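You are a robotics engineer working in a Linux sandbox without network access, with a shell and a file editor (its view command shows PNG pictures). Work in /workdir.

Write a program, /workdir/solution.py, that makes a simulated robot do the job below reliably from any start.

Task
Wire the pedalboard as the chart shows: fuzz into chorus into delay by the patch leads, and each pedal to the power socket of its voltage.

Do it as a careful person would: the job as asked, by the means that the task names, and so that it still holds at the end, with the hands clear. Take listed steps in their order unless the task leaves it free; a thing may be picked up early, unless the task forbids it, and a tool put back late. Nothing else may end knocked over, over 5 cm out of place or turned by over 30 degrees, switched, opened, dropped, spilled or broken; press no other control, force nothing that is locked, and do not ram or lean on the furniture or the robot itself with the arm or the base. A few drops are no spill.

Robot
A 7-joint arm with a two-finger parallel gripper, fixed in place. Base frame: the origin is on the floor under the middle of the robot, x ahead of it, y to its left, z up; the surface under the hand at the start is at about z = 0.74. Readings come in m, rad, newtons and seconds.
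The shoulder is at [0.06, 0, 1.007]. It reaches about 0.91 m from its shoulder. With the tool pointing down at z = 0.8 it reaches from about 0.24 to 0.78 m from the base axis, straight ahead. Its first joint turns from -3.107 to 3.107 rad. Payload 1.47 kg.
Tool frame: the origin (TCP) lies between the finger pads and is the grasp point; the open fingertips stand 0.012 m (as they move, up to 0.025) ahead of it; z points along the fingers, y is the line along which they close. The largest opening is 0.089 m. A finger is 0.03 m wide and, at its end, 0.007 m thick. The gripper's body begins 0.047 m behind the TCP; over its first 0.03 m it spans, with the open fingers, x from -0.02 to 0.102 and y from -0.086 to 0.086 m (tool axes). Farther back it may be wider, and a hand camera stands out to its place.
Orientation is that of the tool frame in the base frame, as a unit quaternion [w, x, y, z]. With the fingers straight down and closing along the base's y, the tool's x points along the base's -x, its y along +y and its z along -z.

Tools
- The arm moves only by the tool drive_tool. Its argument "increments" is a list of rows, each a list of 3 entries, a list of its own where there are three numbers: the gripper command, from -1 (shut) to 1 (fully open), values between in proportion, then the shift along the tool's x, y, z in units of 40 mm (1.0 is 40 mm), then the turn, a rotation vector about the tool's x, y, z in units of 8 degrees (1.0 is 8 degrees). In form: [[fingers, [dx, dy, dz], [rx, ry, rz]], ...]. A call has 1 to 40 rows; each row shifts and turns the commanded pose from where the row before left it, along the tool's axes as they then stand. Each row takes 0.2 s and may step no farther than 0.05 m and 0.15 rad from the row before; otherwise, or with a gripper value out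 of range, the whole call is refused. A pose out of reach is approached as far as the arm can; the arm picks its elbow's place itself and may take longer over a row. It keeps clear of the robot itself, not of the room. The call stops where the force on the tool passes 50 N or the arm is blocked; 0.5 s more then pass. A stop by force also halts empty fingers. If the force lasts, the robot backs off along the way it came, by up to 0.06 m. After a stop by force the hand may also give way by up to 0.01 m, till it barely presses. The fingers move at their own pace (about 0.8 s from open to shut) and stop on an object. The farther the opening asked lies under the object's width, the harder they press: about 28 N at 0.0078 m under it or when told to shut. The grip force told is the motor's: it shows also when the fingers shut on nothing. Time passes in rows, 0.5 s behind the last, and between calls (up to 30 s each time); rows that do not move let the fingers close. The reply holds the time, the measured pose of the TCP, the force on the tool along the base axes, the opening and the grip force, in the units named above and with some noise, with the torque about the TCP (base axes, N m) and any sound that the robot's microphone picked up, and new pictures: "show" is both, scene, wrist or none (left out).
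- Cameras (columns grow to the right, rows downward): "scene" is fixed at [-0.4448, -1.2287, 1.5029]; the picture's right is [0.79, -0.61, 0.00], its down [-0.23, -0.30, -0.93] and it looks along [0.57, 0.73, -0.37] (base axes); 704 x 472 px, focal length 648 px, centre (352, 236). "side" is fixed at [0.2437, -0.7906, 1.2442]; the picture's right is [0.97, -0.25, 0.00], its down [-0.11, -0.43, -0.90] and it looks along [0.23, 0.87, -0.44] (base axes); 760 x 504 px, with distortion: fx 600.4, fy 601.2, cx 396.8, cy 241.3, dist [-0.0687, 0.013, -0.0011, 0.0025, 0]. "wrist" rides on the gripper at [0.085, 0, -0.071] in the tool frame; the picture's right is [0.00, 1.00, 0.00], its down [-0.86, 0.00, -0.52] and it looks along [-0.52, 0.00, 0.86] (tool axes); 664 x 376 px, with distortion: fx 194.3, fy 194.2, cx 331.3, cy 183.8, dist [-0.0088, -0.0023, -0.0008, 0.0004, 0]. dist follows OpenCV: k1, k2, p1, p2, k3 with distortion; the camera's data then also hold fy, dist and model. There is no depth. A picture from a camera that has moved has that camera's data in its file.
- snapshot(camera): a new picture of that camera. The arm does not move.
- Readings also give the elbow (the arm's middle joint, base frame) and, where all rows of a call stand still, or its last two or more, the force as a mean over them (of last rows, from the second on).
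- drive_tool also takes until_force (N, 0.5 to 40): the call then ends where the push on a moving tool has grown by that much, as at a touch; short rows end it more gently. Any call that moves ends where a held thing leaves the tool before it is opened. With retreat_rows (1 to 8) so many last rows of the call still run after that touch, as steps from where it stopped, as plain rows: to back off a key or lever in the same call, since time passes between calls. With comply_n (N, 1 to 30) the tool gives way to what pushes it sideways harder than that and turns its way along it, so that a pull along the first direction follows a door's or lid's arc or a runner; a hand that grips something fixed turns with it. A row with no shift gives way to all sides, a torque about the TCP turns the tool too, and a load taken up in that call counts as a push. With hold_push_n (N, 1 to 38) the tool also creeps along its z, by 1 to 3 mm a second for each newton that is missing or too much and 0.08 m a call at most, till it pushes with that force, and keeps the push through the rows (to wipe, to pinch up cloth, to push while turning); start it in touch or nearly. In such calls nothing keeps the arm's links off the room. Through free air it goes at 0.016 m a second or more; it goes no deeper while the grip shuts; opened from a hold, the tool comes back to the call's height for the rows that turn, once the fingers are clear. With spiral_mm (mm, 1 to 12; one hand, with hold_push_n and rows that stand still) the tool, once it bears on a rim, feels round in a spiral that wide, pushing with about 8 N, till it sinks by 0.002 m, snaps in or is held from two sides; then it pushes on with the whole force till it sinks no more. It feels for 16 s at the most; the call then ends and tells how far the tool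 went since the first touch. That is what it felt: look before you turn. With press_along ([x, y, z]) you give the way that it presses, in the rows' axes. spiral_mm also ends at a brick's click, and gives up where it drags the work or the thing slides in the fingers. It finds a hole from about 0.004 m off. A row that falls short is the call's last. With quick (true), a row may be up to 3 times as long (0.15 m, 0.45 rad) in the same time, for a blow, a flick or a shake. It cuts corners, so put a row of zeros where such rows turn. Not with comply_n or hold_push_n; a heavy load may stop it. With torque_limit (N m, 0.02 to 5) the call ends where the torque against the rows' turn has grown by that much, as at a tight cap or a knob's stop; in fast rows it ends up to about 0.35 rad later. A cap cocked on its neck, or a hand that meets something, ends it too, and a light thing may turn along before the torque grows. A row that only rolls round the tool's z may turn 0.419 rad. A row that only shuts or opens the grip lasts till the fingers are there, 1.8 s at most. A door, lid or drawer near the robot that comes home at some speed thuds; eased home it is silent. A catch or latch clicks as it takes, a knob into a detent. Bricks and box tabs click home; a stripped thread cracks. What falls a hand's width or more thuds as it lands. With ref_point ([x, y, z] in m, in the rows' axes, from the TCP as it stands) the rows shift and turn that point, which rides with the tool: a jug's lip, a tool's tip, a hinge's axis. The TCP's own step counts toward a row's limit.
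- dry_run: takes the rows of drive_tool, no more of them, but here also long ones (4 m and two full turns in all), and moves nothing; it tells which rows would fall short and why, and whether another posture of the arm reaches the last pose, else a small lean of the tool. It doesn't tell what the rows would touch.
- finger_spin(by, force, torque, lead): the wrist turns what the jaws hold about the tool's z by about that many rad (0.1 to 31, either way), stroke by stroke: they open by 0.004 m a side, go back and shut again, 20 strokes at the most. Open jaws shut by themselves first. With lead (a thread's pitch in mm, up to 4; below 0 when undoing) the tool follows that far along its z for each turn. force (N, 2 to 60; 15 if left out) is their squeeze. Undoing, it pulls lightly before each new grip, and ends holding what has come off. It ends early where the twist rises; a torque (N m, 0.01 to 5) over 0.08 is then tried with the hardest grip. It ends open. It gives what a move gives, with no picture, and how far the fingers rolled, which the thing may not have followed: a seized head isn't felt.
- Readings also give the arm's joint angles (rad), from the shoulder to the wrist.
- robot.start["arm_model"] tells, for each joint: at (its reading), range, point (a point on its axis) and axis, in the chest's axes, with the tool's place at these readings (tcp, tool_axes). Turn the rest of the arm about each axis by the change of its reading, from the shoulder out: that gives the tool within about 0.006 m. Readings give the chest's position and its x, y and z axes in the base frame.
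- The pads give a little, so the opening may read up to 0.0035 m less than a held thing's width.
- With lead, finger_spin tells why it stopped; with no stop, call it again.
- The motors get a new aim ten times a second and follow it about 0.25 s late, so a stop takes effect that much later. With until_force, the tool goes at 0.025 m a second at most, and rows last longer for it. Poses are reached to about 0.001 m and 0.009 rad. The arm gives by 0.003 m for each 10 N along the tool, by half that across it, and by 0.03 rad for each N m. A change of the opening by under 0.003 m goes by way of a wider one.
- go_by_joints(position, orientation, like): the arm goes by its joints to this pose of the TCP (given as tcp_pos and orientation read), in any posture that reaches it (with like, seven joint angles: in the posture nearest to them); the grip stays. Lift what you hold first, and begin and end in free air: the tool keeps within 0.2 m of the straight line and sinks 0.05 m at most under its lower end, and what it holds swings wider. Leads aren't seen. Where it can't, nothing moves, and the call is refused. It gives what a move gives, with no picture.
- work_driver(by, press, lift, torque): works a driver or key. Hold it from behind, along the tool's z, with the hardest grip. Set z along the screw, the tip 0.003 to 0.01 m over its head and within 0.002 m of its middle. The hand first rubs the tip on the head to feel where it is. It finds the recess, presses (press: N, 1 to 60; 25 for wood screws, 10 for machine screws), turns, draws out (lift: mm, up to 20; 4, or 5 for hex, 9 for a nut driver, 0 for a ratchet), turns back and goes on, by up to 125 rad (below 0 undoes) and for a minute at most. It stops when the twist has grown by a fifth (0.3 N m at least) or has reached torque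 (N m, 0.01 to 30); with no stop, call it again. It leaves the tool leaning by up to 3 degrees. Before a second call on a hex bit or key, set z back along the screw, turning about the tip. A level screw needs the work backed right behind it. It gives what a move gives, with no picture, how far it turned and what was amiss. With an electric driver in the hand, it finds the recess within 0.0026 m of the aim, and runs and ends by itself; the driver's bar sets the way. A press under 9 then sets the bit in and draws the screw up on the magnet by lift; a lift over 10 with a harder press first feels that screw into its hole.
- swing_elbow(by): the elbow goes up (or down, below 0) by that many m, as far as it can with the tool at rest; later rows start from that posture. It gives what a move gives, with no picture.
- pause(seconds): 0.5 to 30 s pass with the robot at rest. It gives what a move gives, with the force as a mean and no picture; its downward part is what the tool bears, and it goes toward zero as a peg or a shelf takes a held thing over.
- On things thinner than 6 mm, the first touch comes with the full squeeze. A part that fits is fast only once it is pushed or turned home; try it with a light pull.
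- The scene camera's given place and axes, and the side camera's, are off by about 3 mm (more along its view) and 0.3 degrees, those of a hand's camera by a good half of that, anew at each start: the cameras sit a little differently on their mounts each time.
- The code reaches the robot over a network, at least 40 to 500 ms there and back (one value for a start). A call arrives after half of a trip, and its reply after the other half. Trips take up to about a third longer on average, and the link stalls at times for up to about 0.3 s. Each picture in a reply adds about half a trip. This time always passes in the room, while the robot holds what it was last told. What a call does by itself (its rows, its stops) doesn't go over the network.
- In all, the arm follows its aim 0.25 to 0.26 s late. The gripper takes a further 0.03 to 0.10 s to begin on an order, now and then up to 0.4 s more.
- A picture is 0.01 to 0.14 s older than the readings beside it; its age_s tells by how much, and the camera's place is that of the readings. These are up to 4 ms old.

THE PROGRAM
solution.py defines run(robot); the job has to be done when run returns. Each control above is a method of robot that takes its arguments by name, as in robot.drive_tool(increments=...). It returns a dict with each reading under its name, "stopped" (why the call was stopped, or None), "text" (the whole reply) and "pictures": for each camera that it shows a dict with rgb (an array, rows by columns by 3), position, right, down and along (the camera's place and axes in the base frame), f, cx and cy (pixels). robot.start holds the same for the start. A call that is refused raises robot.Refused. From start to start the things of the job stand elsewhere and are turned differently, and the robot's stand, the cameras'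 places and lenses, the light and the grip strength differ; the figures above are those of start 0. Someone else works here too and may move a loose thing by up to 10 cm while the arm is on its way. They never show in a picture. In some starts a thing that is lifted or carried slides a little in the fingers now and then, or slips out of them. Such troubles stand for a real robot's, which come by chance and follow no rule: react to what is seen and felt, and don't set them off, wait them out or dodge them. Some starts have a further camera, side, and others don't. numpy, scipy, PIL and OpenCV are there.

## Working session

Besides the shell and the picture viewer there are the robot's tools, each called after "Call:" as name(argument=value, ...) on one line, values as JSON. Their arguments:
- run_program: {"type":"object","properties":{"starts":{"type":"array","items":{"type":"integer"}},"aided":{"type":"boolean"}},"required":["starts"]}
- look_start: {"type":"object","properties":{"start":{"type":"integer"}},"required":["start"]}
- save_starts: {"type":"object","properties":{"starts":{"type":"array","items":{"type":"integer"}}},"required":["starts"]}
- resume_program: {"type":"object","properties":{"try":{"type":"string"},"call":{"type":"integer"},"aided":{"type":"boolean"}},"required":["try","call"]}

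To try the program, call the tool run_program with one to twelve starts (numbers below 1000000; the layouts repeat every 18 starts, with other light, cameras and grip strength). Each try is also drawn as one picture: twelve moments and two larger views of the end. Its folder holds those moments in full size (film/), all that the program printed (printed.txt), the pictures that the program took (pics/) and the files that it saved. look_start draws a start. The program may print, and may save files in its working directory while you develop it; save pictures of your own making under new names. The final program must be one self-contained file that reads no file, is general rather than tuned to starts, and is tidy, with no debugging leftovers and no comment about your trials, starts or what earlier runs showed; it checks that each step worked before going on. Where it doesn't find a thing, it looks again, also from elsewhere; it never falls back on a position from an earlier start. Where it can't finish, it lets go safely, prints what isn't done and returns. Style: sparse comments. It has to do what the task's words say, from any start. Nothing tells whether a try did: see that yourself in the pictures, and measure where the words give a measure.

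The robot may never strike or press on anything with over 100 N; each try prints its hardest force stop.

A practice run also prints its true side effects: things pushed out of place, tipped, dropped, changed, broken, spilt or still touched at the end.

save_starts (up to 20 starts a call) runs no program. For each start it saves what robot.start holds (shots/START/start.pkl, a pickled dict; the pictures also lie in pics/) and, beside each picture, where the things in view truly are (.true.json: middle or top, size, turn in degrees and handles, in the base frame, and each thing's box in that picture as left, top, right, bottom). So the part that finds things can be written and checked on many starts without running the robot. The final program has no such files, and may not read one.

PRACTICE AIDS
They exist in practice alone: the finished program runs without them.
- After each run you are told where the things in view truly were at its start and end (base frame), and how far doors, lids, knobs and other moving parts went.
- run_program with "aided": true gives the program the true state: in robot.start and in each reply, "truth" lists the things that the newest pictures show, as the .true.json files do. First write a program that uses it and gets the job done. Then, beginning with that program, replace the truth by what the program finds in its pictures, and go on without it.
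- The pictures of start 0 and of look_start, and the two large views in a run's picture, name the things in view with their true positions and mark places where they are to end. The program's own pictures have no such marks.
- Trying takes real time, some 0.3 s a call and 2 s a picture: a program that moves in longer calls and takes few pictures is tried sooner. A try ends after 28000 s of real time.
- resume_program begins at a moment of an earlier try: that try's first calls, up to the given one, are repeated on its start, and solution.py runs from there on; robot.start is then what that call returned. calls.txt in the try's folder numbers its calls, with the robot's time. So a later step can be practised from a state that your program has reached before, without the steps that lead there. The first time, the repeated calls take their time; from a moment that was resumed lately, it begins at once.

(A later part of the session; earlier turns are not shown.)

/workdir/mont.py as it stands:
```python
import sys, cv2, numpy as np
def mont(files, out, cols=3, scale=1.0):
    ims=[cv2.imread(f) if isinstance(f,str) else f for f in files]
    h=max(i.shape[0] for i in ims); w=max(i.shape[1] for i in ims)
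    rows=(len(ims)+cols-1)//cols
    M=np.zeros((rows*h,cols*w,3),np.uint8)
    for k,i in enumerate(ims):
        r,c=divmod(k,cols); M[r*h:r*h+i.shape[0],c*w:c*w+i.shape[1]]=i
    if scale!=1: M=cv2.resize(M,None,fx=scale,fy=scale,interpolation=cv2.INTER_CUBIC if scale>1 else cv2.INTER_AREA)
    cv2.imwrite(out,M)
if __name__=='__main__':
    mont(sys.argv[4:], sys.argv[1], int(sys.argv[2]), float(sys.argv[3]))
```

```bash
cd /workdir; cat > truthtab.py <<'E'
import pickle, json, numpy as np
def truth(s):
    out={}
    for c in ['scene','side','wrist']:
        try: t=json.load(open(f'shots/{s}/pics/000_{c}.true.json'))['things']
        except FileNotFoundError: continue
        for x in t: out[(x['name'],tuple(x['centre']))]=x
    return list(out.values())
if __name__=='__main__':
  for s in range(18):
    best=truth(s)
    bb=[t for t in best if t['name']=='pedalboard']
    if not bb: print(s,'no board', set(t['name'] for t in best)); continue
    b=bb[0]
    a=np.radians(b['yaw']+90); f=np.array([np.cos(a),np.sin(a)]); l=np.array([-f[1],f[0]])
    print(s,'board',b['centre'],b['size'],b['yaw'], len(best), set(t['name'] for t in best if 'plug' not in t['name'] and 'lead' not in t['name']), 'robot in board', np.round([-np.array(b['centre'][:2])@f,-np.array(b['centre'][:2])@l],3))
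    out=[]
    for t in best:
        if 'plug' in t['name']:
            d=np.array(t['centre'][:2])-b['centre'][:2]
            out.append('%s(%.3f,%.3f,%.3f,%d,%d)'%(t['name'][:3],d@f,d@l,t['centre'][2],(t['yaw']-b['yaw']+180)%360-180,t['tilt']))
    print('   ',' '.join(out))
E
python3 truthtab.py
```

```text
0 board [0.648, -0.026, 0.781] [0.55, 0.137, 0.082] -90.0 16 {'pedalboard'} robot in board [-0.648  0.026]
    yel(-0.169,0.105,0.747,26,90) yel(-0.147,0.058,0.747,26,90) red(-0.191,-0.083,0.747,-10,90) red(-0.200,-0.135,0.747,-10,90) bla(-0.146,0.240,0.746,15,90) bla(-0.133,0.190,0.746,15,90) whi(-0.118,-0.024,0.746,9,90) whi(-0.110,-0.076,0.746,9,90) blu(-0.143,-0.243,0.746,-36,90) blu(-0.174,-0.285,0.746,-36,90)
1 board [0.649, 0.026, 0.781] [0.55, 0.137, 0.082] -90.0 16 {'pedalboard'} robot in board [-0.649 -0.026]
    yel(-0.149,0.129,0.747,-19,90) yel(-0.168,0.081,0.747,-21,90) red(-0.135,-0.125,0.747,-18,90) red(-0.151,-0.175,0.747,-18,90) bla(-0.210,0.231,0.746,-9,90) bla(-0.222,0.182,0.746,-13,90) whi(-0.190,0.015,0.746,6,90) whi(-0.184,-0.036,0.746,6,90) blu(-0.231,-0.186,0.746,15,90) blu(-0.217,-0.236,0.746,15,90)
2 no board {'blue power lead', 'black power plug', 'yellow patch plug', 'red patch plug', 'yellow patch lead', 'black power lead', 'blue power plug', 'red patch lead', 'white power lead', 'fuse', 'white power plug'}
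3 no board {'blue power lead', 'black power plug', 'yellow patch plug', 'red patch plug', 'yellow patch lead', 'black power lead', 'blue power plug', 'red patch lead', 'white power lead', 'white power plug'}
4 no board {'blue power lead', 'black power plug', 'yellow patch plug', 'red patch plug', 'yellow patch lead', 'black power lead', 'blue power plug', 'red patch lead', 'white power lead', 'white power plug'}
5 board [0.491, 0.473, 0.781] [0.55, 0.137, 0.082] -45.0 16 {'pedalboard'} robot in board [-0.682  0.013]
    yel(-0.172,0.153,0.747,-31,90) yel(-0.204,0.108,0.747,-29,90) red(-0.123,-0.057,0.747,-14,90) red(-0.136,-0.107,0.747,-14,90) bla(-0.161,0.282,0.746,-21,90) bla(-0.180,0.234,0.746,-21,90) whi(-0.125,0.094,0.746,-30,90) whi(-0.141,0.042,0.746,-23,90) blu(-0.164,-0.170,0.746,-5,90) blu(-0.168,-0.222,0.746,-5,90)
6 no board {'blue power lead', 'black power plug', 'yellow patch plug', 'red patch plug', 'yellow patch lead', 'black power lead', 'blue power plug', 'red patch lead', 'white power lead', 'white power plug'}
7 no board {'blue power lead', 'black power plug', 'yellow patch plug', 'red patch plug', 'yellow patch lead', 'black power lead', 'blue power plug', 'red patch lead', 'white power lead', 'fuse', 'white power plug'}
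8 no board {'blue power lead', 'black power plug', 'yellow patch plug', 'red patch plug', 'yellow patch lead', 'black power lead', 'blue power plug', 'red patch lead', 'short valve', 'white power lead', 'white power plug'}
9 no board {'blue power lead', 'black power plug', 'yellow patch plug', 'red patch plug', 'yellow patch lead', 'black power lead', 'blue power plug', 'red patch lead', 'short valve', 'white power lead', 'white power plug'}
10 no board {'blue power lead', 'black power plug', 'yellow patch plug', 'red patch plug', 'yellow patch lead', 'black power lead', 'blue power plug', 'red patch lead', 'white power lead', 'fuse', 'white power plug'}
11 no board {'blue power lead', 'black power plug', 'yellow patch plug', 'red patch plug', 'yellow patch lead', 'black power lead', 'blue power plug', 'red patch lead', 'short valve', 'white power lead', 'white power plug'}
12 no board {'blue power lead', 'black power plug', 'yellow patch plug', 'red patch plug', 'yellow patch lead', 'black power lead', 'blue power plug', 'red patch lead', 'white power lead', 'white power plug'}
13 board [0.642, -0.063, 0.781] [0.55, 0.137, 0.082] -87.0 16 {'pedalboard'} robot in board [-0.638  0.097]
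    yel(-0.151,0.138,0.747,-4,90) yel(-0.155,0.086,0.747,-4,90) red(-0.149,-0.060,0.747,-3,90) red(-0.150,-0.104,0.747,-6,90) bla(-0.133,0.234,0.746,-10,90) bla(-0.143,0.183,0.746,-10,90) whi(-0.122,0.047,0.746,-4,90) whi(-0.125,-0.004,0.746,-4,90) blu(-0.171,-0.165,0.746,-32,90) blu(-0.216,-0.197,0.746,-26,90)
14 no board {'blue power lead', 'black power plug', 'yellow patch plug', 'red patch plug', 'yellow patch lead', 'black power lead', 'blue power plug', 'red patch lead', 'white power lead', 'white power plug'}
15 no board {'blue power lead', 'black power plug', 'yellow patch plug', 'red patch plug', 'yellow patch lead', 'black power lead', 'blue power plug', 'pickup ring', 'red patch lead', 'white power lead', 'white power plug'}
16 no board {'blue power lead', 'black power plug', 'yellow patch plug', 'red patch plug', 'yellow patch lead', 'black power lead', 'blue power plug', 'red patch lead', 'white power lead', 'white power plug'}
17 board [0.576, 0.544, 0.781] [0.55, 0.137, 0.082] -47.0 16 {'pedalboard'} robot in board [-0.792 -0.005]
    yel(-0.203,0.095,0.747,2,90) yel(-0.200,0.043,0.747,2,90) red(-0.170,-0.116,0.747,17,90) red(-0.155,-0.166,0.747,17,90) bla(-0.171,0.246,0.746,-6,90) bla(-0.177,0.194,0.746,-6,90) whi(-0.159,-0.015,0.746,8,90) whi(-0.151,-0.067,0.746,8,90) blu(-0.169,-0.234,0.746,35,90) blu(-0.139,-0.277,0.746,35,90)
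```

Call:
look_start(start=4)

```text
time: 0.0
tcp_pos: [0.1756, 0.3164, 1.1106]
orientation: [0.0, 0.0, 1.0, 0.0]
wrist_force: [0.0, -0.4, -0.5]
moment: [0.01, 0.02, 0.0]
opening: 0.0887
grip_force: 0.1
joint angles: [1.175, -0.464, 0.033, 2.072, 0.016, 1.534, -1.937]
elbow: [0.0265, -0.0795, 1.2932]
chest position: [-0.0, 0.0, 1.007]
chest axes: [[1.0, 0.0, 0.0], [0.0, 1.0, 0.0], [0.0, 0.0, 1.0]]
pictures: runs/002_start4/pics/000_scene.png, runs/002_start4/pics/000_wrist.png, runs/002_start4/pics/000_side.png
```

```bash
cd /workdir; python3 -c "
import cv2
im=cv2.imread('shots/4/pics/000_scene.png')
c=im[120:450,330:704]
cv2.imwrite('tmp/a.png',cv2.resize(c,None,fx=4,fy=4,interpolation=cv2.INTER_CUBIC))
"; cat shots/4/pics/000_scene.true.json | head -c 1500
```

```text
{"time_s": 0.0, "things": [{"name": "yellow patch lead", "centre": [0.205, 0.375, 0.743], "corners": [[0.148, 0.324, 0.742], [0.176, 0.301, 0.742], [0.279, 0.435, 0.747], [0.236, 0.465, 0.747]], "top_z": 0.747, "box": [210, 338, 332, 393]}, {"name": "yellow patch plug", "centre": [0.256, 0.493, 0.747], "size": [0.014, 0.014, 0.072], "yaw": -35.0, "tilt": 90, "foot_top_z": [0.74, 0.754], "box": [307, 325, 346, 342]}, {"name": "yellow patch plug", "centre": [0.298, 0.463, 0.747], "size": [0.014, 0.014, 0.072], "yaw": -35.0, "tilt": 90, "foot_top_z": [0.74, 0.754], "box": [330, 336, 369, 354]}, {"name": "red patch lead", "centre": [0.247, 0.305, 0.743], "corners": [[0.198, 0.243, 0.741], [0.335, 0.342, 0.747], [0.303, 0.383, 0.747], [0.179, 0.273, 0.742]], "top_z": 0.747, "box": [213, 368, 355, 420]}, {"name": "red patch plug", "centre": [0.329, 0.404, 0.747], "size": [0.014, 0.014, 0.072], "yaw": -52.0, "tilt": 90, "foot_top_z": [0.74, 0.755], "box": [337, 357, 386, 373]}, {"name": "red patch plug",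 "centre": [0.361, 0.363, 0.747], "size": [0.014, 0.014, 0.072], "yaw": -52.0, "tilt": 90, "foot_top_z": [0.74, 0.754], "box": [354, 373, 405, 390]}, {"name": "black power lead", "centre": [0.156, 0.503, 0.742], "corners": [[0.113, 0.442, 0.742], [0.242, 0.545, 0.746], [0.207, 0.584, 0.746], [0.087, 0.467, 0.742]], "top_z": 0.746, "box": [213, 309, 327, 342]}, {"name": "black power plug", "centre": [0.223, 0.598, 0.746], "size": [0.012, 0.012, 0.046], "yaw": -48.0, "tilt": 90, "foot_
```

View /workdir/tmp/a.png

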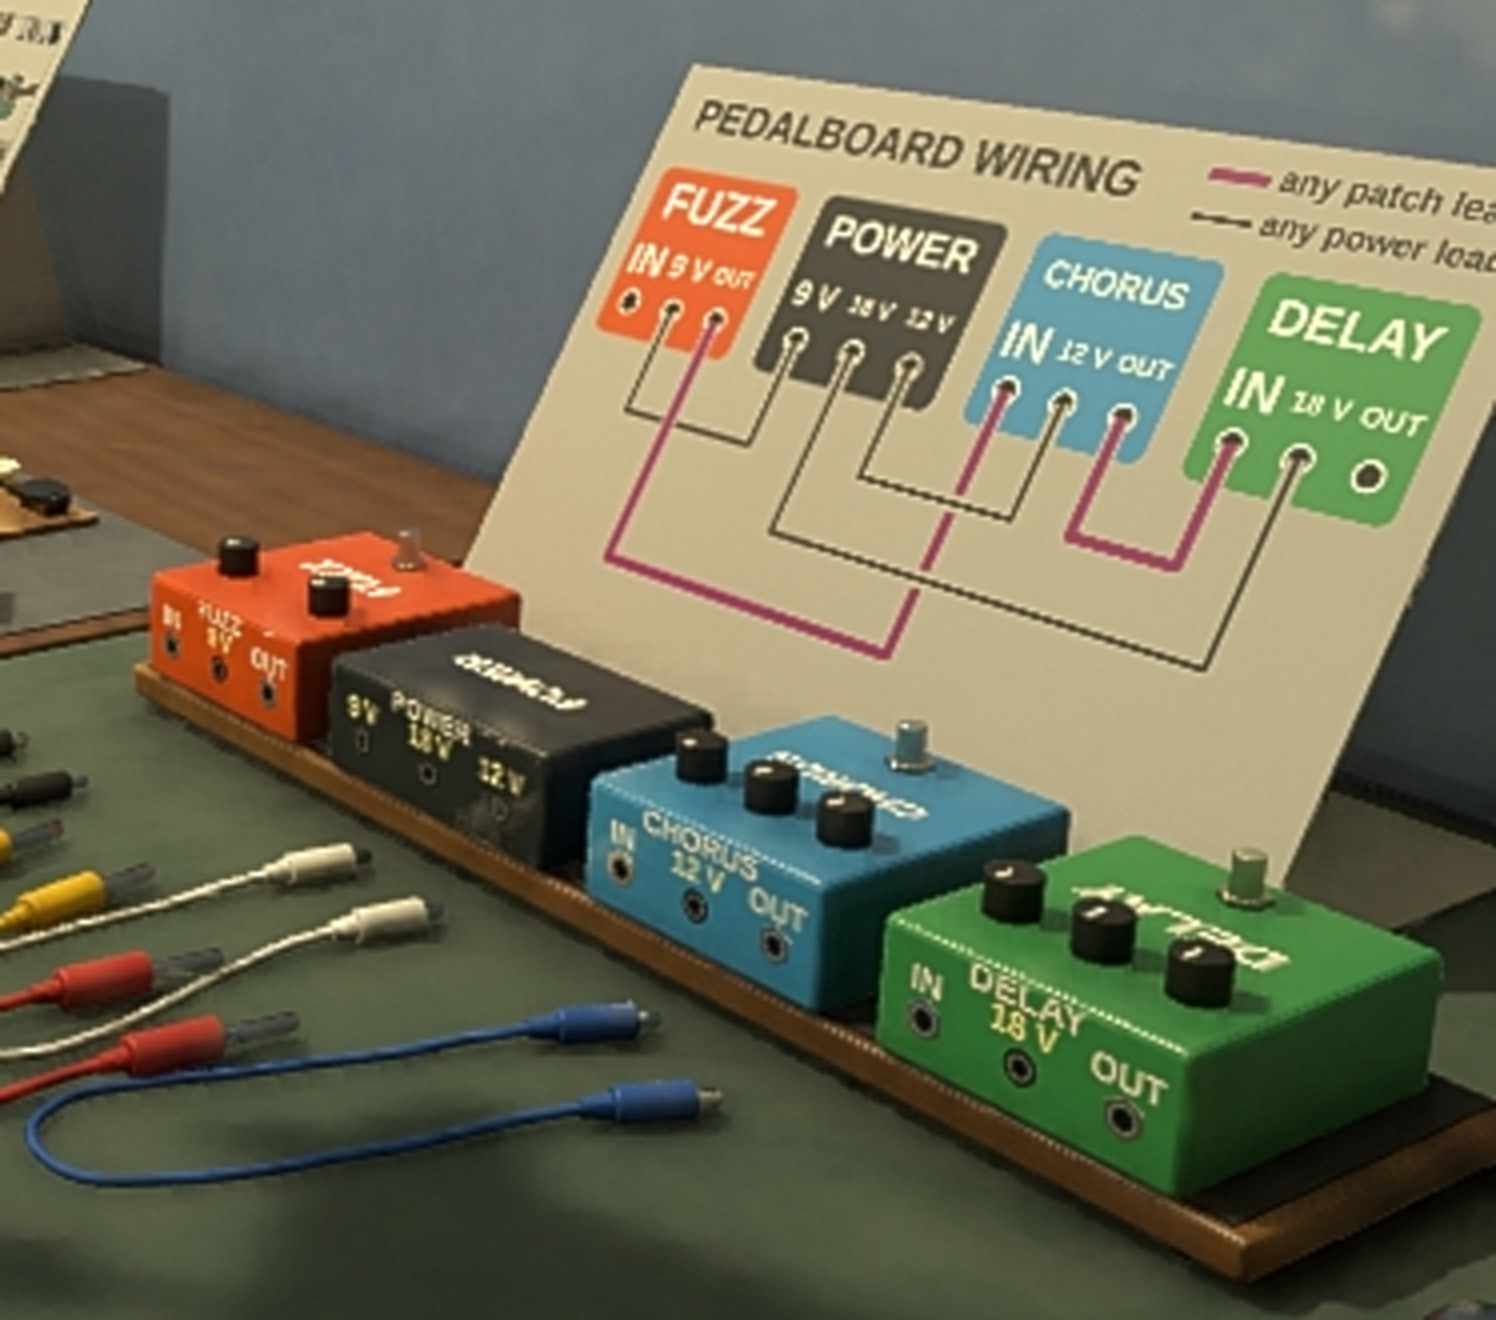

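View /workdir/runs/002_start4/pics/000_scene.png

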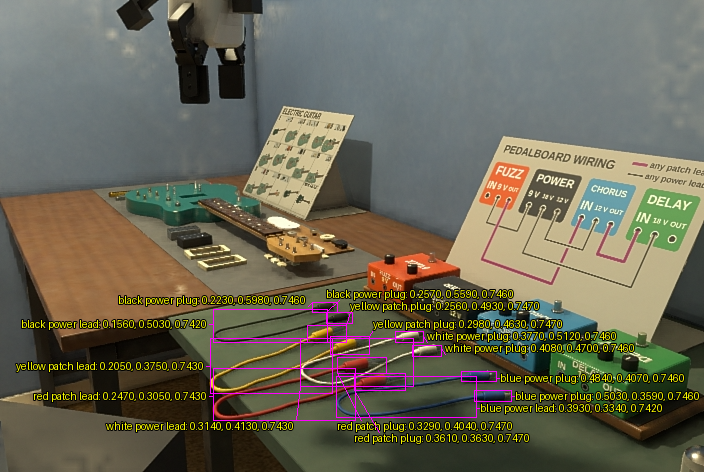

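```bash
cd /workdir; cat > lib0.py <<'E'
import numpy as np, pickle, os, time
from scipy.spatial.transform import Rotation as Rot

def quat_R(q):
    return Rot.from_quat([q[1], q[2], q[3], q[0]]).as_matrix()

def tool_R(yaw, pitch=0.0):
    """Fingers down, tool -x heading along yaw; pitch>0 swings the fingertips forward."""
    down = np.diag([-1.0, 1.0, -1.0])
    return Rot.from_euler('z', yaw).as_matrix() @ Rot.from_euler('y', -pitch).as_matrix() @ down

class Arm:
    def __init__(self, robot):
        self.robot = robot
        self.r = robot.start
        self.grip = 1.0
        self.log = []
    @property
    def p(self): return np.array(self.r['tcp_pos'], float)
    @property
    def R(self): return quat_R(self.r['orientation'])
    def rows(self, p, R, step=0.04, turn=0.13, grip=None):
        p0, R0 = self.p, self.R
        rv = Rot.from_matrix(R0.T @ R).as_rotvec()
        n = int(max(1, np.ceil(np.linalg.norm(p - p0) / step), np.ceil(np.linalg.norm(rv) / turn)))
        g = self.grip if grip is None else grip
        out = []
        for i in range(n):
            Ri = R0 @ Rot.from_rotvec(rv * i / n).as_matrix()
            out.append([g, (Ri.T @ (p - p0) / n / 0.04).tolist(), (rv / n / np.radians(8)).tolist()])
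        return out
    def drive(self, rows, tag='', **kw):
        self.r = self.robot.drive_tool(increments=rows, **kw)
        self.grip = rows[-1][0]
        self.keep(tag)
        return self.r
    def keep(self, tag):
        r = self.r
        print(tag, 't=%.1f' % r['time'], r['tcp_pos'], r['orientation'], 'F', r['wrist_force'], 'M', r['moment'], 'open', r['opening'], r['grip_force'], r['stopped'])
        self.log.append((tag, r))
    def move(self, p, R, tag='', step=0.04, grip=None, **kw):
        self.drive(self.rows(np.array(p, float), R, step=step, grip=grip), tag, **kw)
        print('     err mm', np.round((self.p - p) * 1000, 1), 'deg', np.round(np.degrees(Rot.from_matrix(self.R @ R.T).as_rotvec()), 2))
        return self.r
    def fingers(self, g, tag='', **kw):
        return self.drive([[g, [0, 0, 0], [0, 0, 0]]], tag, **kw)
    def save(self):
        pickle.dump(self.log, open('log.pkl', 'wb'))
E
cat > solution.py <<'E'
import sys, os
sys.path.insert(0, '/workdir')
from lib0 import *
def run(robot):
    print(os.getcwd(), os.listdir('.'), sys.version)
    a = Arm(robot)
    print([m for m in dir(robot) if not m.startswith('_')])
    a.move([0.50, -0.026, 0.95], tool_R(0), 'over', show='wrist')
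    for y in [0.18, 0.04, -0.10, -0.23]:
        a.move([0.50, y, 0.82], tool_R(0), 'low', show='wrist')
        a.move([0.55, y, 0.80], tool_R(0), 'low2', show='wrist')
    a.move([0.50, -0.1, 0.82], tool_R(0, 0.5), 'pitch', show='both')
    a.move([0.50, -0.1, 0.84], tool_R(0.6, 0.3), 'yaw', show='wrist')
    a.move([0.50, -0.1, 0.84], tool_R(-0.6, 0.3), 'yaw', show='wrist')
    a.move([0.50, -0.1, 0.84], tool_R(0), 'back', show='wrist')
    for g in [0, -0.4, -0.7, -1]:
        a.fingers(g, 'g', show='wrist')
    print(a.r['text'])
    print(a.r.keys())
    a.save()
E
```

```text
(no output)
```

Call:
run_program(starts=[0], aided=true)

```text
start 0: the program ran to its end; ended at 39 s after 17 calls; force stops 0; side effects: none; picture: runs/003_start0/film.png
truly, at the start (base frame, m): yellow patch lead middle [0.376, 0.001, 0.743]; yellow patch plug middle [0.479, 0.079, 0.747], turned -64.0 degrees; yellow patch plug middle [0.501, 0.032, 0.747], turned -64.0 degrees; red patch lead middle [0.328, -0.113, 0.743]; red patch plug middle [0.457, -0.109, 0.747], turned -100.0 degrees; red patch plug middle [0.448, -0.161, 0.747], turned -100.0 degrees; black power lead middle [0.4, 0.16, 0.742]; black power plug middle [0.502, 0.214, 0.746], turned -75.0 degrees; black power plug middle [0.515, 0.164, 0.746], turned -75.0 degrees; white power lead middle [0.426, -0.101, 0.743]; white power plug middle [0.53, -0.05, 0.746], turned -81.0 degrees; white power plug middle [0.538, -0.102, 0.746], turned -81.0 degrees; blue power lead middle [0.399, -0.224, 0.742]; blue power plug middle [0.505, -0.269, 0.746], turned -126.0 degrees; blue power plug middle [0.474, -0.311, 0.746], turned -126.0 degrees; pedalboard middle [0.648, -0.026, 0.781],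 turned -90.0 degrees
truly, at the end (base frame, m): yellow patch lead middle [0.376, 0.001, 0.743]; yellow patch plug middle [0.479, 0.079, 0.747], turned -64.0 degrees; yellow patch plug middle [0.501, 0.032, 0.747], turned -64.0 degrees; red patch lead middle [0.328, -0.113, 0.743]; red patch plug middle [0.457, -0.109, 0.747], turned -100.0 degrees; red patch plug middle [0.448, -0.161, 0.747], turned -100.0 degrees; black power lead middle [0.4, 0.16, 0.742]; black power plug middle [0.502, 0.214, 0.746], turned -75.0 degrees; black power plug middle [0.515, 0.164, 0.746], turned -75.0 degrees; white power lead middle [0.426, -0.101, 0.743]; white power plug middle [0.53, -0.05, 0.746], turned -81.0 degrees; white power plug middle [0.538, -0.102, 0.746], turned -81.0 degrees; blue power lead middle [0.399, -0.224, 0.742]; blue power plug middle [0.505, -0.269, 0.746], turned -126.0 degrees; blue power plug middle [0.474, -0.311, 0.746], turned -126.0 degrees; pedalboard middle [0.648, -0.026, 0.781], turned -90.0 degrees
rr mm [-1.1 -0.5 -0.6] deg [ 0.    0.   -0.11]
low2 t=17.6 [0.5507, -0.0999, 0.8007] [0.001, -0.004, 1.0, 0.0] F [-0.8, 0.3, 0.2] M [0.02, 0.02, -0.02] open 0.089 0.1 None
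     err mm [0.7 0.1 0.7] deg [ 0.   -0.11  0.46]
low t=19.6 [0.4998, -0.2294, 0.8216] [0.0, 0.0, 1.0, 0.002] F [-0.5, -0.1, -0.2] M [-0.02, 0.0, 0.0] open 0.089 0.1 None
     err mm [-0.2  0.6  1.6] deg [0.23 0.   0.  ]
low2 t=21.3 [0.5508, -0.2307, 0.7993] [-0.001, 0.001, 1.0, 0.0] F [0.5, -0.6, 0.9] M [-0.02, 0.0, -0.03] open 0.089 0.1 None
     err mm [ 0.8 -0.7 -0.7] deg [ 0.    0.11 -0.11]
pitch t=23.6 [0.4984, -0.101, 0.8175] [0.248, 0.001, 0.969, -0.003] F [0.7, 0.5, -0.2] M [0.0, 0.03, -0.02] open 0.089 0.1 None
     err mm [-1.6 -1.  -2.5] deg [-0.3  -0.06 -0.2 ]
yaw t=25.9 [0.5007, -0.0984, 0.8412] [0.141, -0.292, 0.945, 0.044] F [0.2, 0.6, -0.4] M [-0.01, 0.01, 0.01] open 0.089 0.1 None
     err mm [0.7 1.6 1.2] deg [-0.08  0.19 -0.03]
yaw t=29.2 [0.5005, -0.1, 0.8405] [0.143, 0.292, 0.945, -0.041] F [0.5, 0.1, 0.2] M [-0.03, 0.0, -0.03] open 0.089 0.0 None
     err mm [0.5 0.  0.5] deg [ 0.33 -0.12  0.09]
back t=31.7 [0.4993, -0.1002, 0.8389] [-0.001, -0.002, 1.0, -0.001] F [-0.8, 0.4, -0.8] M [-0.01, 0.0, -0.01] open 0.089 0.1 None
     err mm [-0.7 -0.2 -1.1] deg [-0.11  0.11  0.23]
g t=33.5 [0.4996, -0.1001, 0.8393] [0.0, -0.001, 1.0, -0.002] F [-0.3, -0.1, -0.5] M [0.01, -0.04, 0.02] open 0.0439 0.1 None
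g t=35.1 [0.4996, -0.1001, 0.8393] [0.0, -0.001, 1.0, -0.002] F [0.8, 0.3, -0.1] M [-0.02, 0.02, -0.01] open 0.0263 0.1 None
g t=36.7 [0.4996, -0.1001, 0.8393] [0.0, -0.001, 1.0, -0.002] F [-0.1, -0.3, 0.7] M [-0.01, 0.0, 0.02] open 0.0129 0.1 None
g t=38.3 [0.4996, -0.1001, 0.8393] [0.0, -0.001, 1.0, -0.002] F [0.3, -0.3, -0.2] M [0.01, 0.0, 0.02] open 0.0 21.1 None
time: 38.3
tcp_pos: [0.4996, -0.1001, 0.8393]
orientation: [0.0, -0.001, 1.0, -0.002]
wrist_force: [0.3, -0.3, -0.2]
mean force: [0.34, 0.16, -0.02]
moment: [0.01, 0.0, 0.02]
opening: 0.0
grip_force: 21.1
joint angles: [-2.084, -0.501, 1.81, 2.251, 0.649, 0.874, 2.447]
elbow: [0.1805, 0.1071, 1.2571]
joints allow a turn about the tool's z of: [0.873, -5.934]
chest position: [-0.0, -0.0001, 1.0068]
chest axes: [[1.0, 0.0, 0.0], [0.0, 1.0, 0.0], [0.0, 0.0, 1.0]]
dict_keys(['stopped', 'text', 'time', 'tcp_pos', 'orientation', 'wrist_force', 'mean force', 'moment', 'opening', 'grip_force', 'joint angles', 'elbow', "joints allow a turn about the tool's z of", 'chest position', 'chest axes', 'truth', 'pictures'])
```

```bash
cd /workdir/runs/003_start0; ls . pics; head -20 printed.txt; cat calls.txt | cut -c1-200 | head -5; cd /workdir; python3 mont.py tmp/a.png 3 1 $(ls runs/003_start0/pics/*wrist.png | sed -n '2,10p')
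```

```text
.:
calls.txt
film
film.png
log.pkl
pics
printed.txt
solution.py

pics:
000_scene.json
000_scene.png
000_side.json
000_side.png
000_wrist.json
000_wrist.png
001_wrist.json
001_wrist.png
002_wrist.json
002_wrist.png
003_wrist.json
003_wrist.png
005_wrist.json
005_wrist.png
006_wrist.json
006_wrist.png
007_wrist.json
007_wrist.png
009_wrist.json
009_wrist.png
010_wrist.json
010_wrist.png
011_wrist.json
011_wrist.png
013_scene.json
013_scene.png
013_wrist.json
013_wrist.png
014_wrist.json
014_wrist.png
015_wrist.json
015_wrist.png
017_wrist.json
017_wrist.png
018_wrist.json
018_wrist.png
019_wrist.json
019_wrist.png
021_wrist.json
021_wrist.png
022_wrist.json
022_wrist.png
/workdir/runs/003_start0 ['.link', 'solution.py', 'printed.txt', 'pics'] 3.13.15 (main, Aug  5 2026, 12:25:43) [GCC 15.3.0]
['Refused', 'start']
over t=2.2 [0.4994, -0.0272, 0.9489] [0.001, 0.0, 1.0, 0.0] F [0.7, -0.2, -0.2] M [0.0, 0.0, 0.01] open 0.089 0.2 None
     err mm [-0.6 -1.2 -1.1] deg [ 0.   -0.11  0.  ]
low t=5.0 [0.4986, 0.1811, 0.8212] [0.0, 0.0, 1.0, 0.0] F [0.5, -0.1, -0.5] M [0.0, -0.02, -0.01] open 0.089 0.1 None
     err mm [-1.4  1.1  1.2] deg [0. 0. 0.]
low2 t=7.4 [0.55, 0.1804, 0.7992] [-0.002, -0.001, 1.0, -0.001] F [-0.7, 0.3, 0.9] M [-0.03, -0.02, 0.0] open 0.089 0.1 None
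     err mm [ 0.   0.4 -0.8] deg [-0.11  0.23  0.11]
low t=10.1 [0.5016, 0.0405, 0.8207] [0.0, 0.001, 1.0, 0.0] F [0.6, 0.2, -0.6] M [0.0, -0.01, -0.02] open 0.089 0.1 None
     err mm [1.6 0.5 0.7] deg [ 0.    0.   -0.11]
low2 t=12.5 [0.55, 0.0397, 0.7997] [0.0, 0.001, 1.0, 0.001] F [-0.4, -0.5, -0.1] M [0.0, -0.01, 0.02] open 0.089 0.0 None
     err mm [ 0.  -0.3 -0.3] deg [ 0.11  0.   -0.11]
low t=15.3 [0.4989, -0.1005, 0.8194] [0.0, 0.001, 1.0, 0.0] F [-0.1, 0.1, -0.4] M [-0.01, 0.06, -0.04] open 0.089 0.1 None
     err mm [-1.1 -0.5 -0.6] deg [ 0.    0.   -0.11]
low2 t=17.6 [0.5507, -0.0999, 0.8007] [0.001, -0.004, 1.0, 0.0] F [-0.8, 0.3, 0.2] M [0.02, 0.02, -0.02] open 0.089 0.1 None
     err mm [0.7 0.1 0.7] deg [ 0.   -0.11  0.46]
low t=19.6 [0.4998, -0.2294, 0.8216] [0.0, 0.0, 1.0, 0.002] F [-0.5, -0.1, -0.2] M [-0.02, 0.0, 0.0] open 0.089 0.1 None
     err mm [-0.2  0.6  1.6] deg [0.23 0.   0.  ]
low2 t=21.3 [0.5508, -0.2307, 0.7993] [-0.001, 0.001, 1.0, 0.0] F [0.5, -0.6, 0.9] M [-0.02, 0.0, -0.03] open 0.089 0.1 None
     err mm [ 0.8 -0.7 -0.7] deg [ 0.    0.11 -0.11]
1 2.2 s drive_tool
2 5.0 s drive_tool
3 7.4 s drive_tool
4 10.1 s drive_tool
5 12.5 s drive_tool
```

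View /workdir/tmp/a.png

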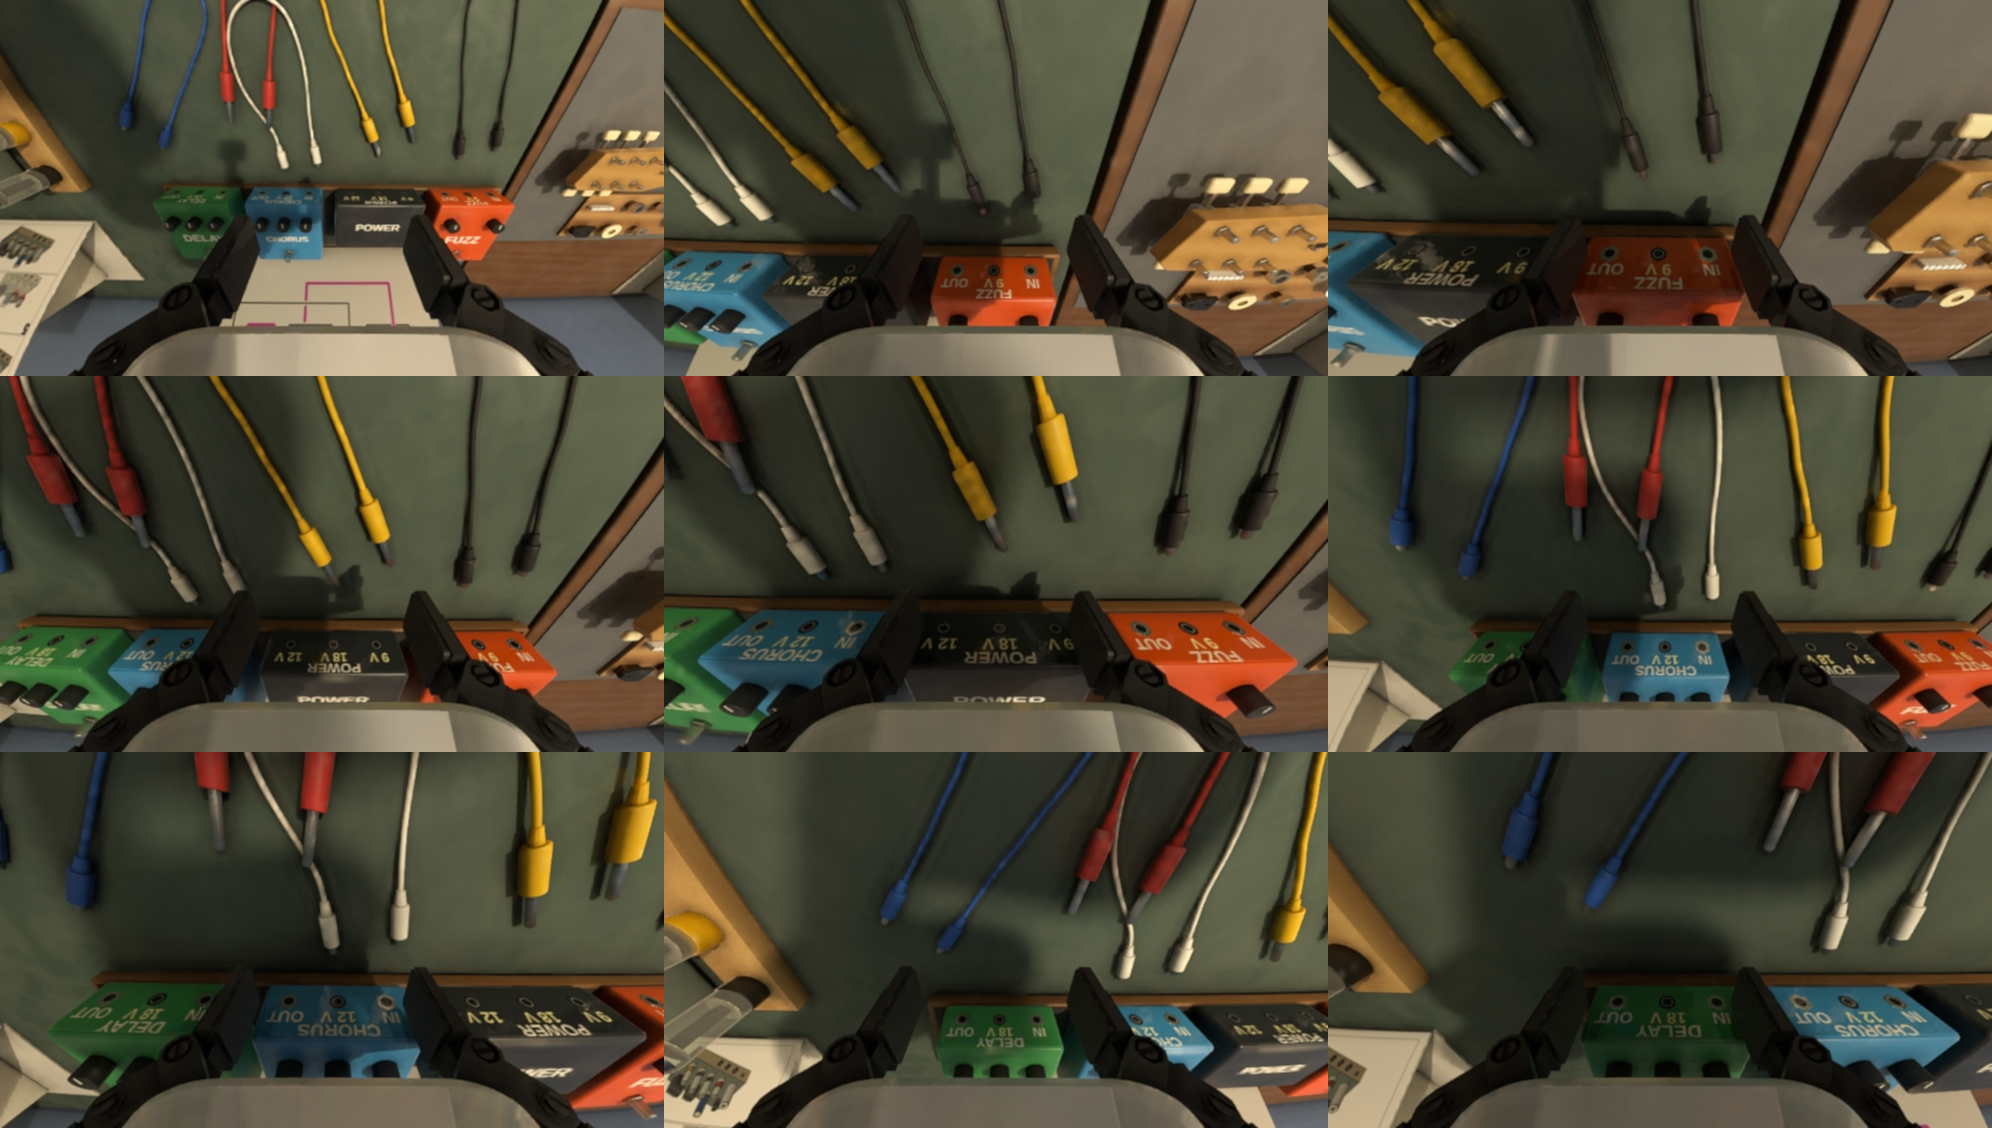

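```bash
cd /workdir; P=runs/003_start0/pics; python3 mont.py tmp/a.png 3 1 $P/013_wrist.png $P/014_wrist.png $P/015_wrist.png $P/019_wrist.png $P/021_wrist.png $P/022_wrist.png
python3 -c "
import cv2
from mont import mont
P='runs/003_start0/pics/'
a=cv2.imread(P+'003_wrist.png')[225:330,220:440]; b=cv2.imread(P+'006_wrist.png')[215:320,220:440]; c=cv2.imread(P+'009_wrist.png')[215:320,220:440]; d=cv2.imread(P+'011_wrist.png')[215:320,220:440]
mont([cv2.rotate(x,cv2.ROTATE_180) for x in (a,b,c,d)],'tmp/b.png',2,4)
"
```

```text
(no output)
```

View /workdir/tmp/a.png

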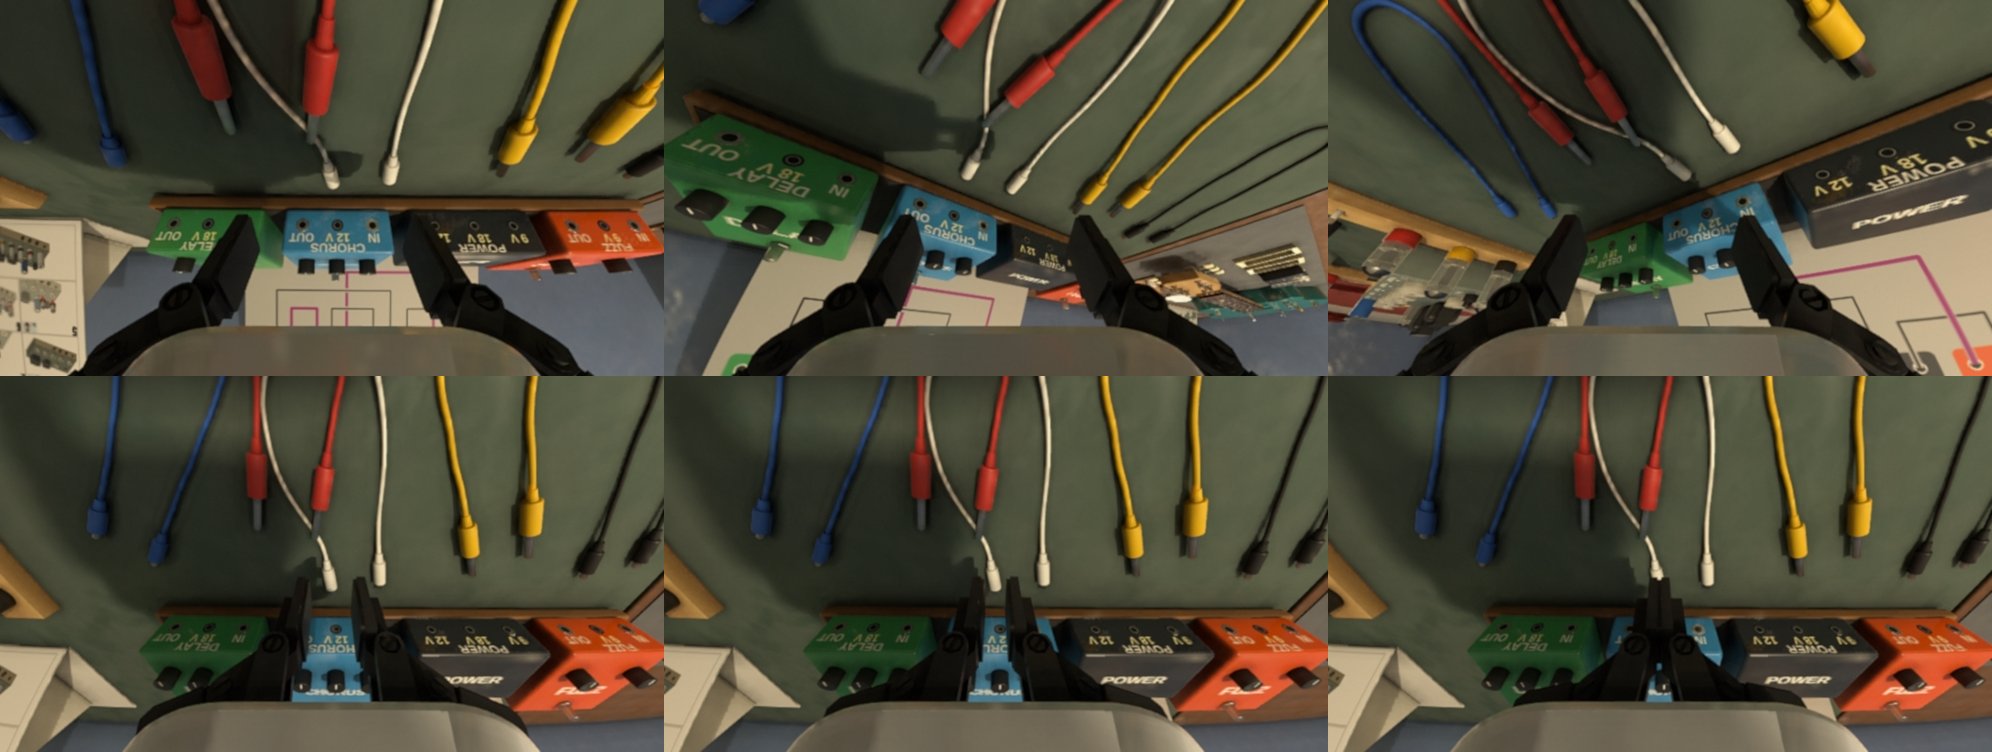

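View /workdir/tmp/b.png

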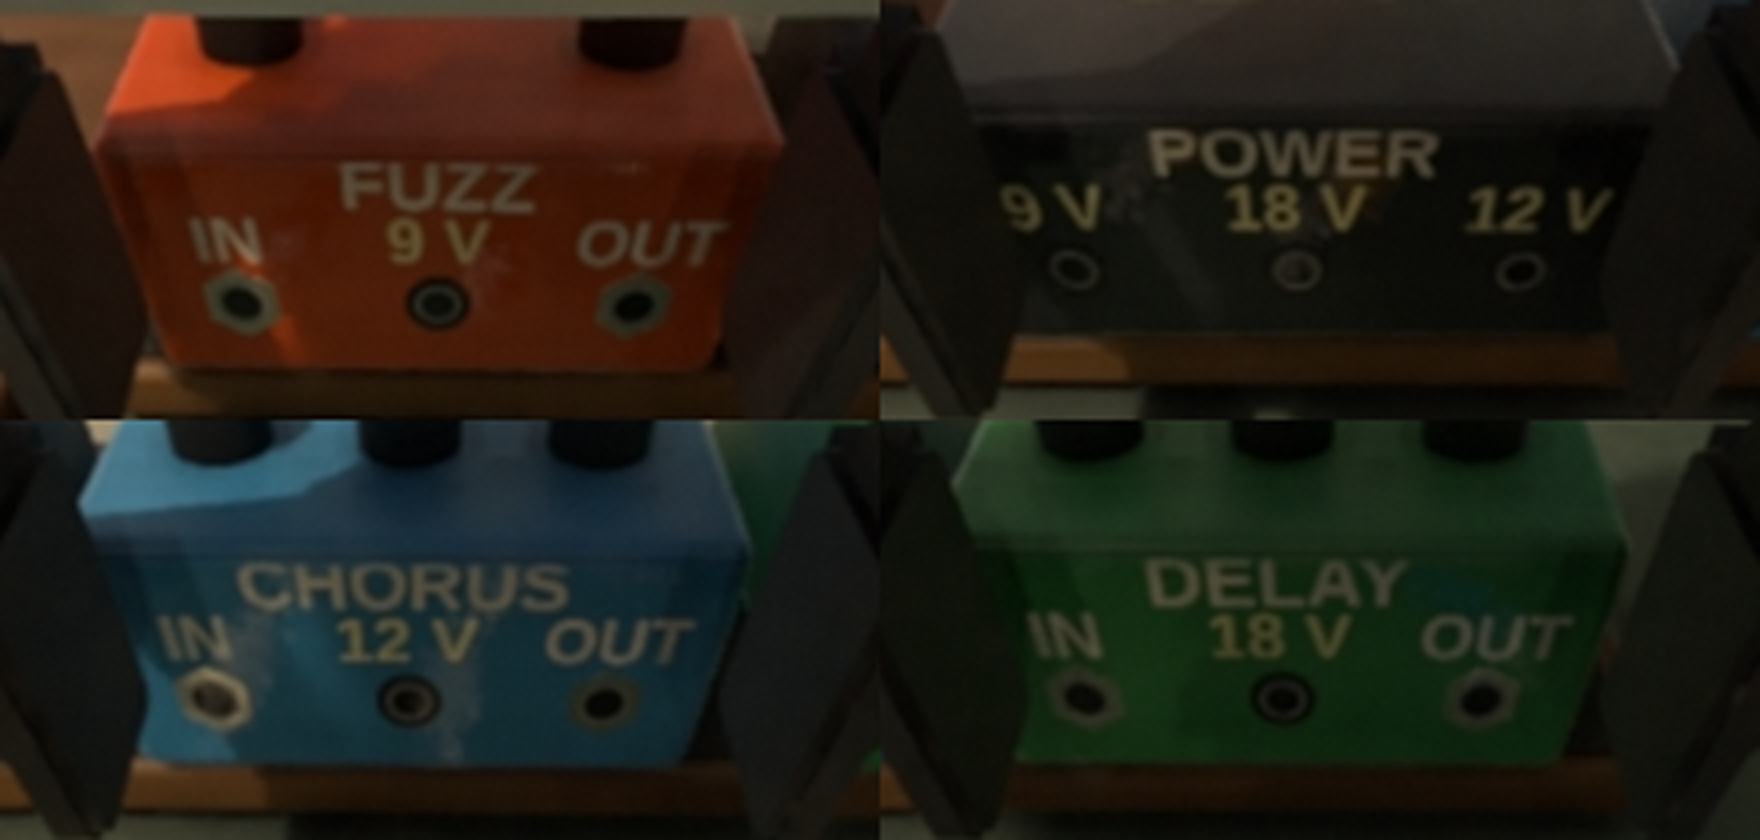

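```bash
cd /workdir; cat > cam0.py <<'E'
import numpy as np, cv2, pickle
class Cam:
    def __init__(self, d):
        self.rgb = d['rgb']; self.o = np.array(d['position'], float)
        M = np.array([d['right'], d['down'], d['along']], float)
        u, _, vt = np.linalg.svd(M); self.M = u @ vt
        self.f = np.array([d['f'], d.get('fy', d['f'])]); self.c = np.array([d['cx'], d['cy']])
        self.k = np.array(d.get('dist', np.zeros(5)), float)
    def project(self, P):
        q = (np.asarray(P, float) - self.o) @ self.M.T
        z = np.maximum(q[..., 2], 1e-6)
        x, y = np.clip(q[..., 0] / z, -2.5, 2.5), np.clip(q[..., 1] / z, -2.5, 2.5)
        k1, k2, p1, p2, k3 = self.k
        r2 = x * x + y * y; g = 1 + r2 * (k1 + r2 * (k2 + r2 * k3))
        u = x * g + 2 * p1 * x * y + p2 * (r2 + 2 * x * x)
        v = y * g + p1 * (r2 + 2 * y * y) + 2 * p2 * x * y
        return np.stack([u, v], -1) * self.f + self.c
    def ray(self, uv):
        K = np.array([[self.f[0], 0, self.c[0]], [0, self.f[1], self.c[1]], [0, 0, 1]])
        xy = cv2.undistortPoints(np.array(uv, float).reshape(-1, 1, 2), K, self.k).reshape(-1, 2)
        d = np.c_[xy, np.ones(len(xy))] @ self.M
        return d / np.linalg.norm(d, axis=1)[:, None]
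    def sample(self, P, img=None, interp=cv2.INTER_CUBIC):
        uv = self.project(P).astype(np.float32)
        return cv2.remap(self.rgb if img is None else img, uv[..., 0], uv[..., 1], interp)
def load(run): return pickle.load(open(f'/workdir/runs/{run}/log.pkl', 'rb'))
E
python3 - <<'E'
from cam0 import *
L=load('003_start0')
cams=[Cam(r['pictures']['wrist']) for t,r in L]
for X in [0.586]:
    ys=np.arange(0.27,-0.32,-0.0003); zs=np.arange(0.812,0.745,-0.0003)
    Y,Z=np.meshgrid(ys,zs); P=np.stack([np.full_like(Y,X),Y,Z],-1)
    ims=[cams[i].sample(P) for i in [2,4,6,8,9,10]]
    cv2.imwrite('tmp/a.png',np.vstack(ims)[...,::-1])
from lib0 import quat_R
for t,r in L[:4]:
    c=Cam(r['pictures']['wrist']); R=quat_R(r['orientation'])
    print(R.T@(c.o-r['tcp_pos']), np.round(c.M@R,4).tolist())
E
```

```text
[ 0.08495923 -0.0005     -0.07047006] [[0.0005, 1.0, 0.0], [-0.8559, 0.0004, -0.5171], [-0.5171, 0.0002, 0.8559]]
[ 0.0852 -0.0003 -0.0706] [[0.0009, 1.0, 0.0011], [-0.8552, 0.0014, -0.5184], [-0.5184, -0.0005, 0.8552]]
[ 8.49826925e-02 -7.15777705e-05 -7.04604630e-02] [[-0.0007, 1.0, 0.0009], [-0.8557, -0.0001, -0.5175], [-0.5175, -0.0011, 0.8557]]
[ 0.08519923 -0.0004704  -0.0705    ] [[0.0008, 1.0, -0.0004], [-0.8558, 0.0005, -0.5174], [-0.5174, 0.0007, 0.8558]]
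```

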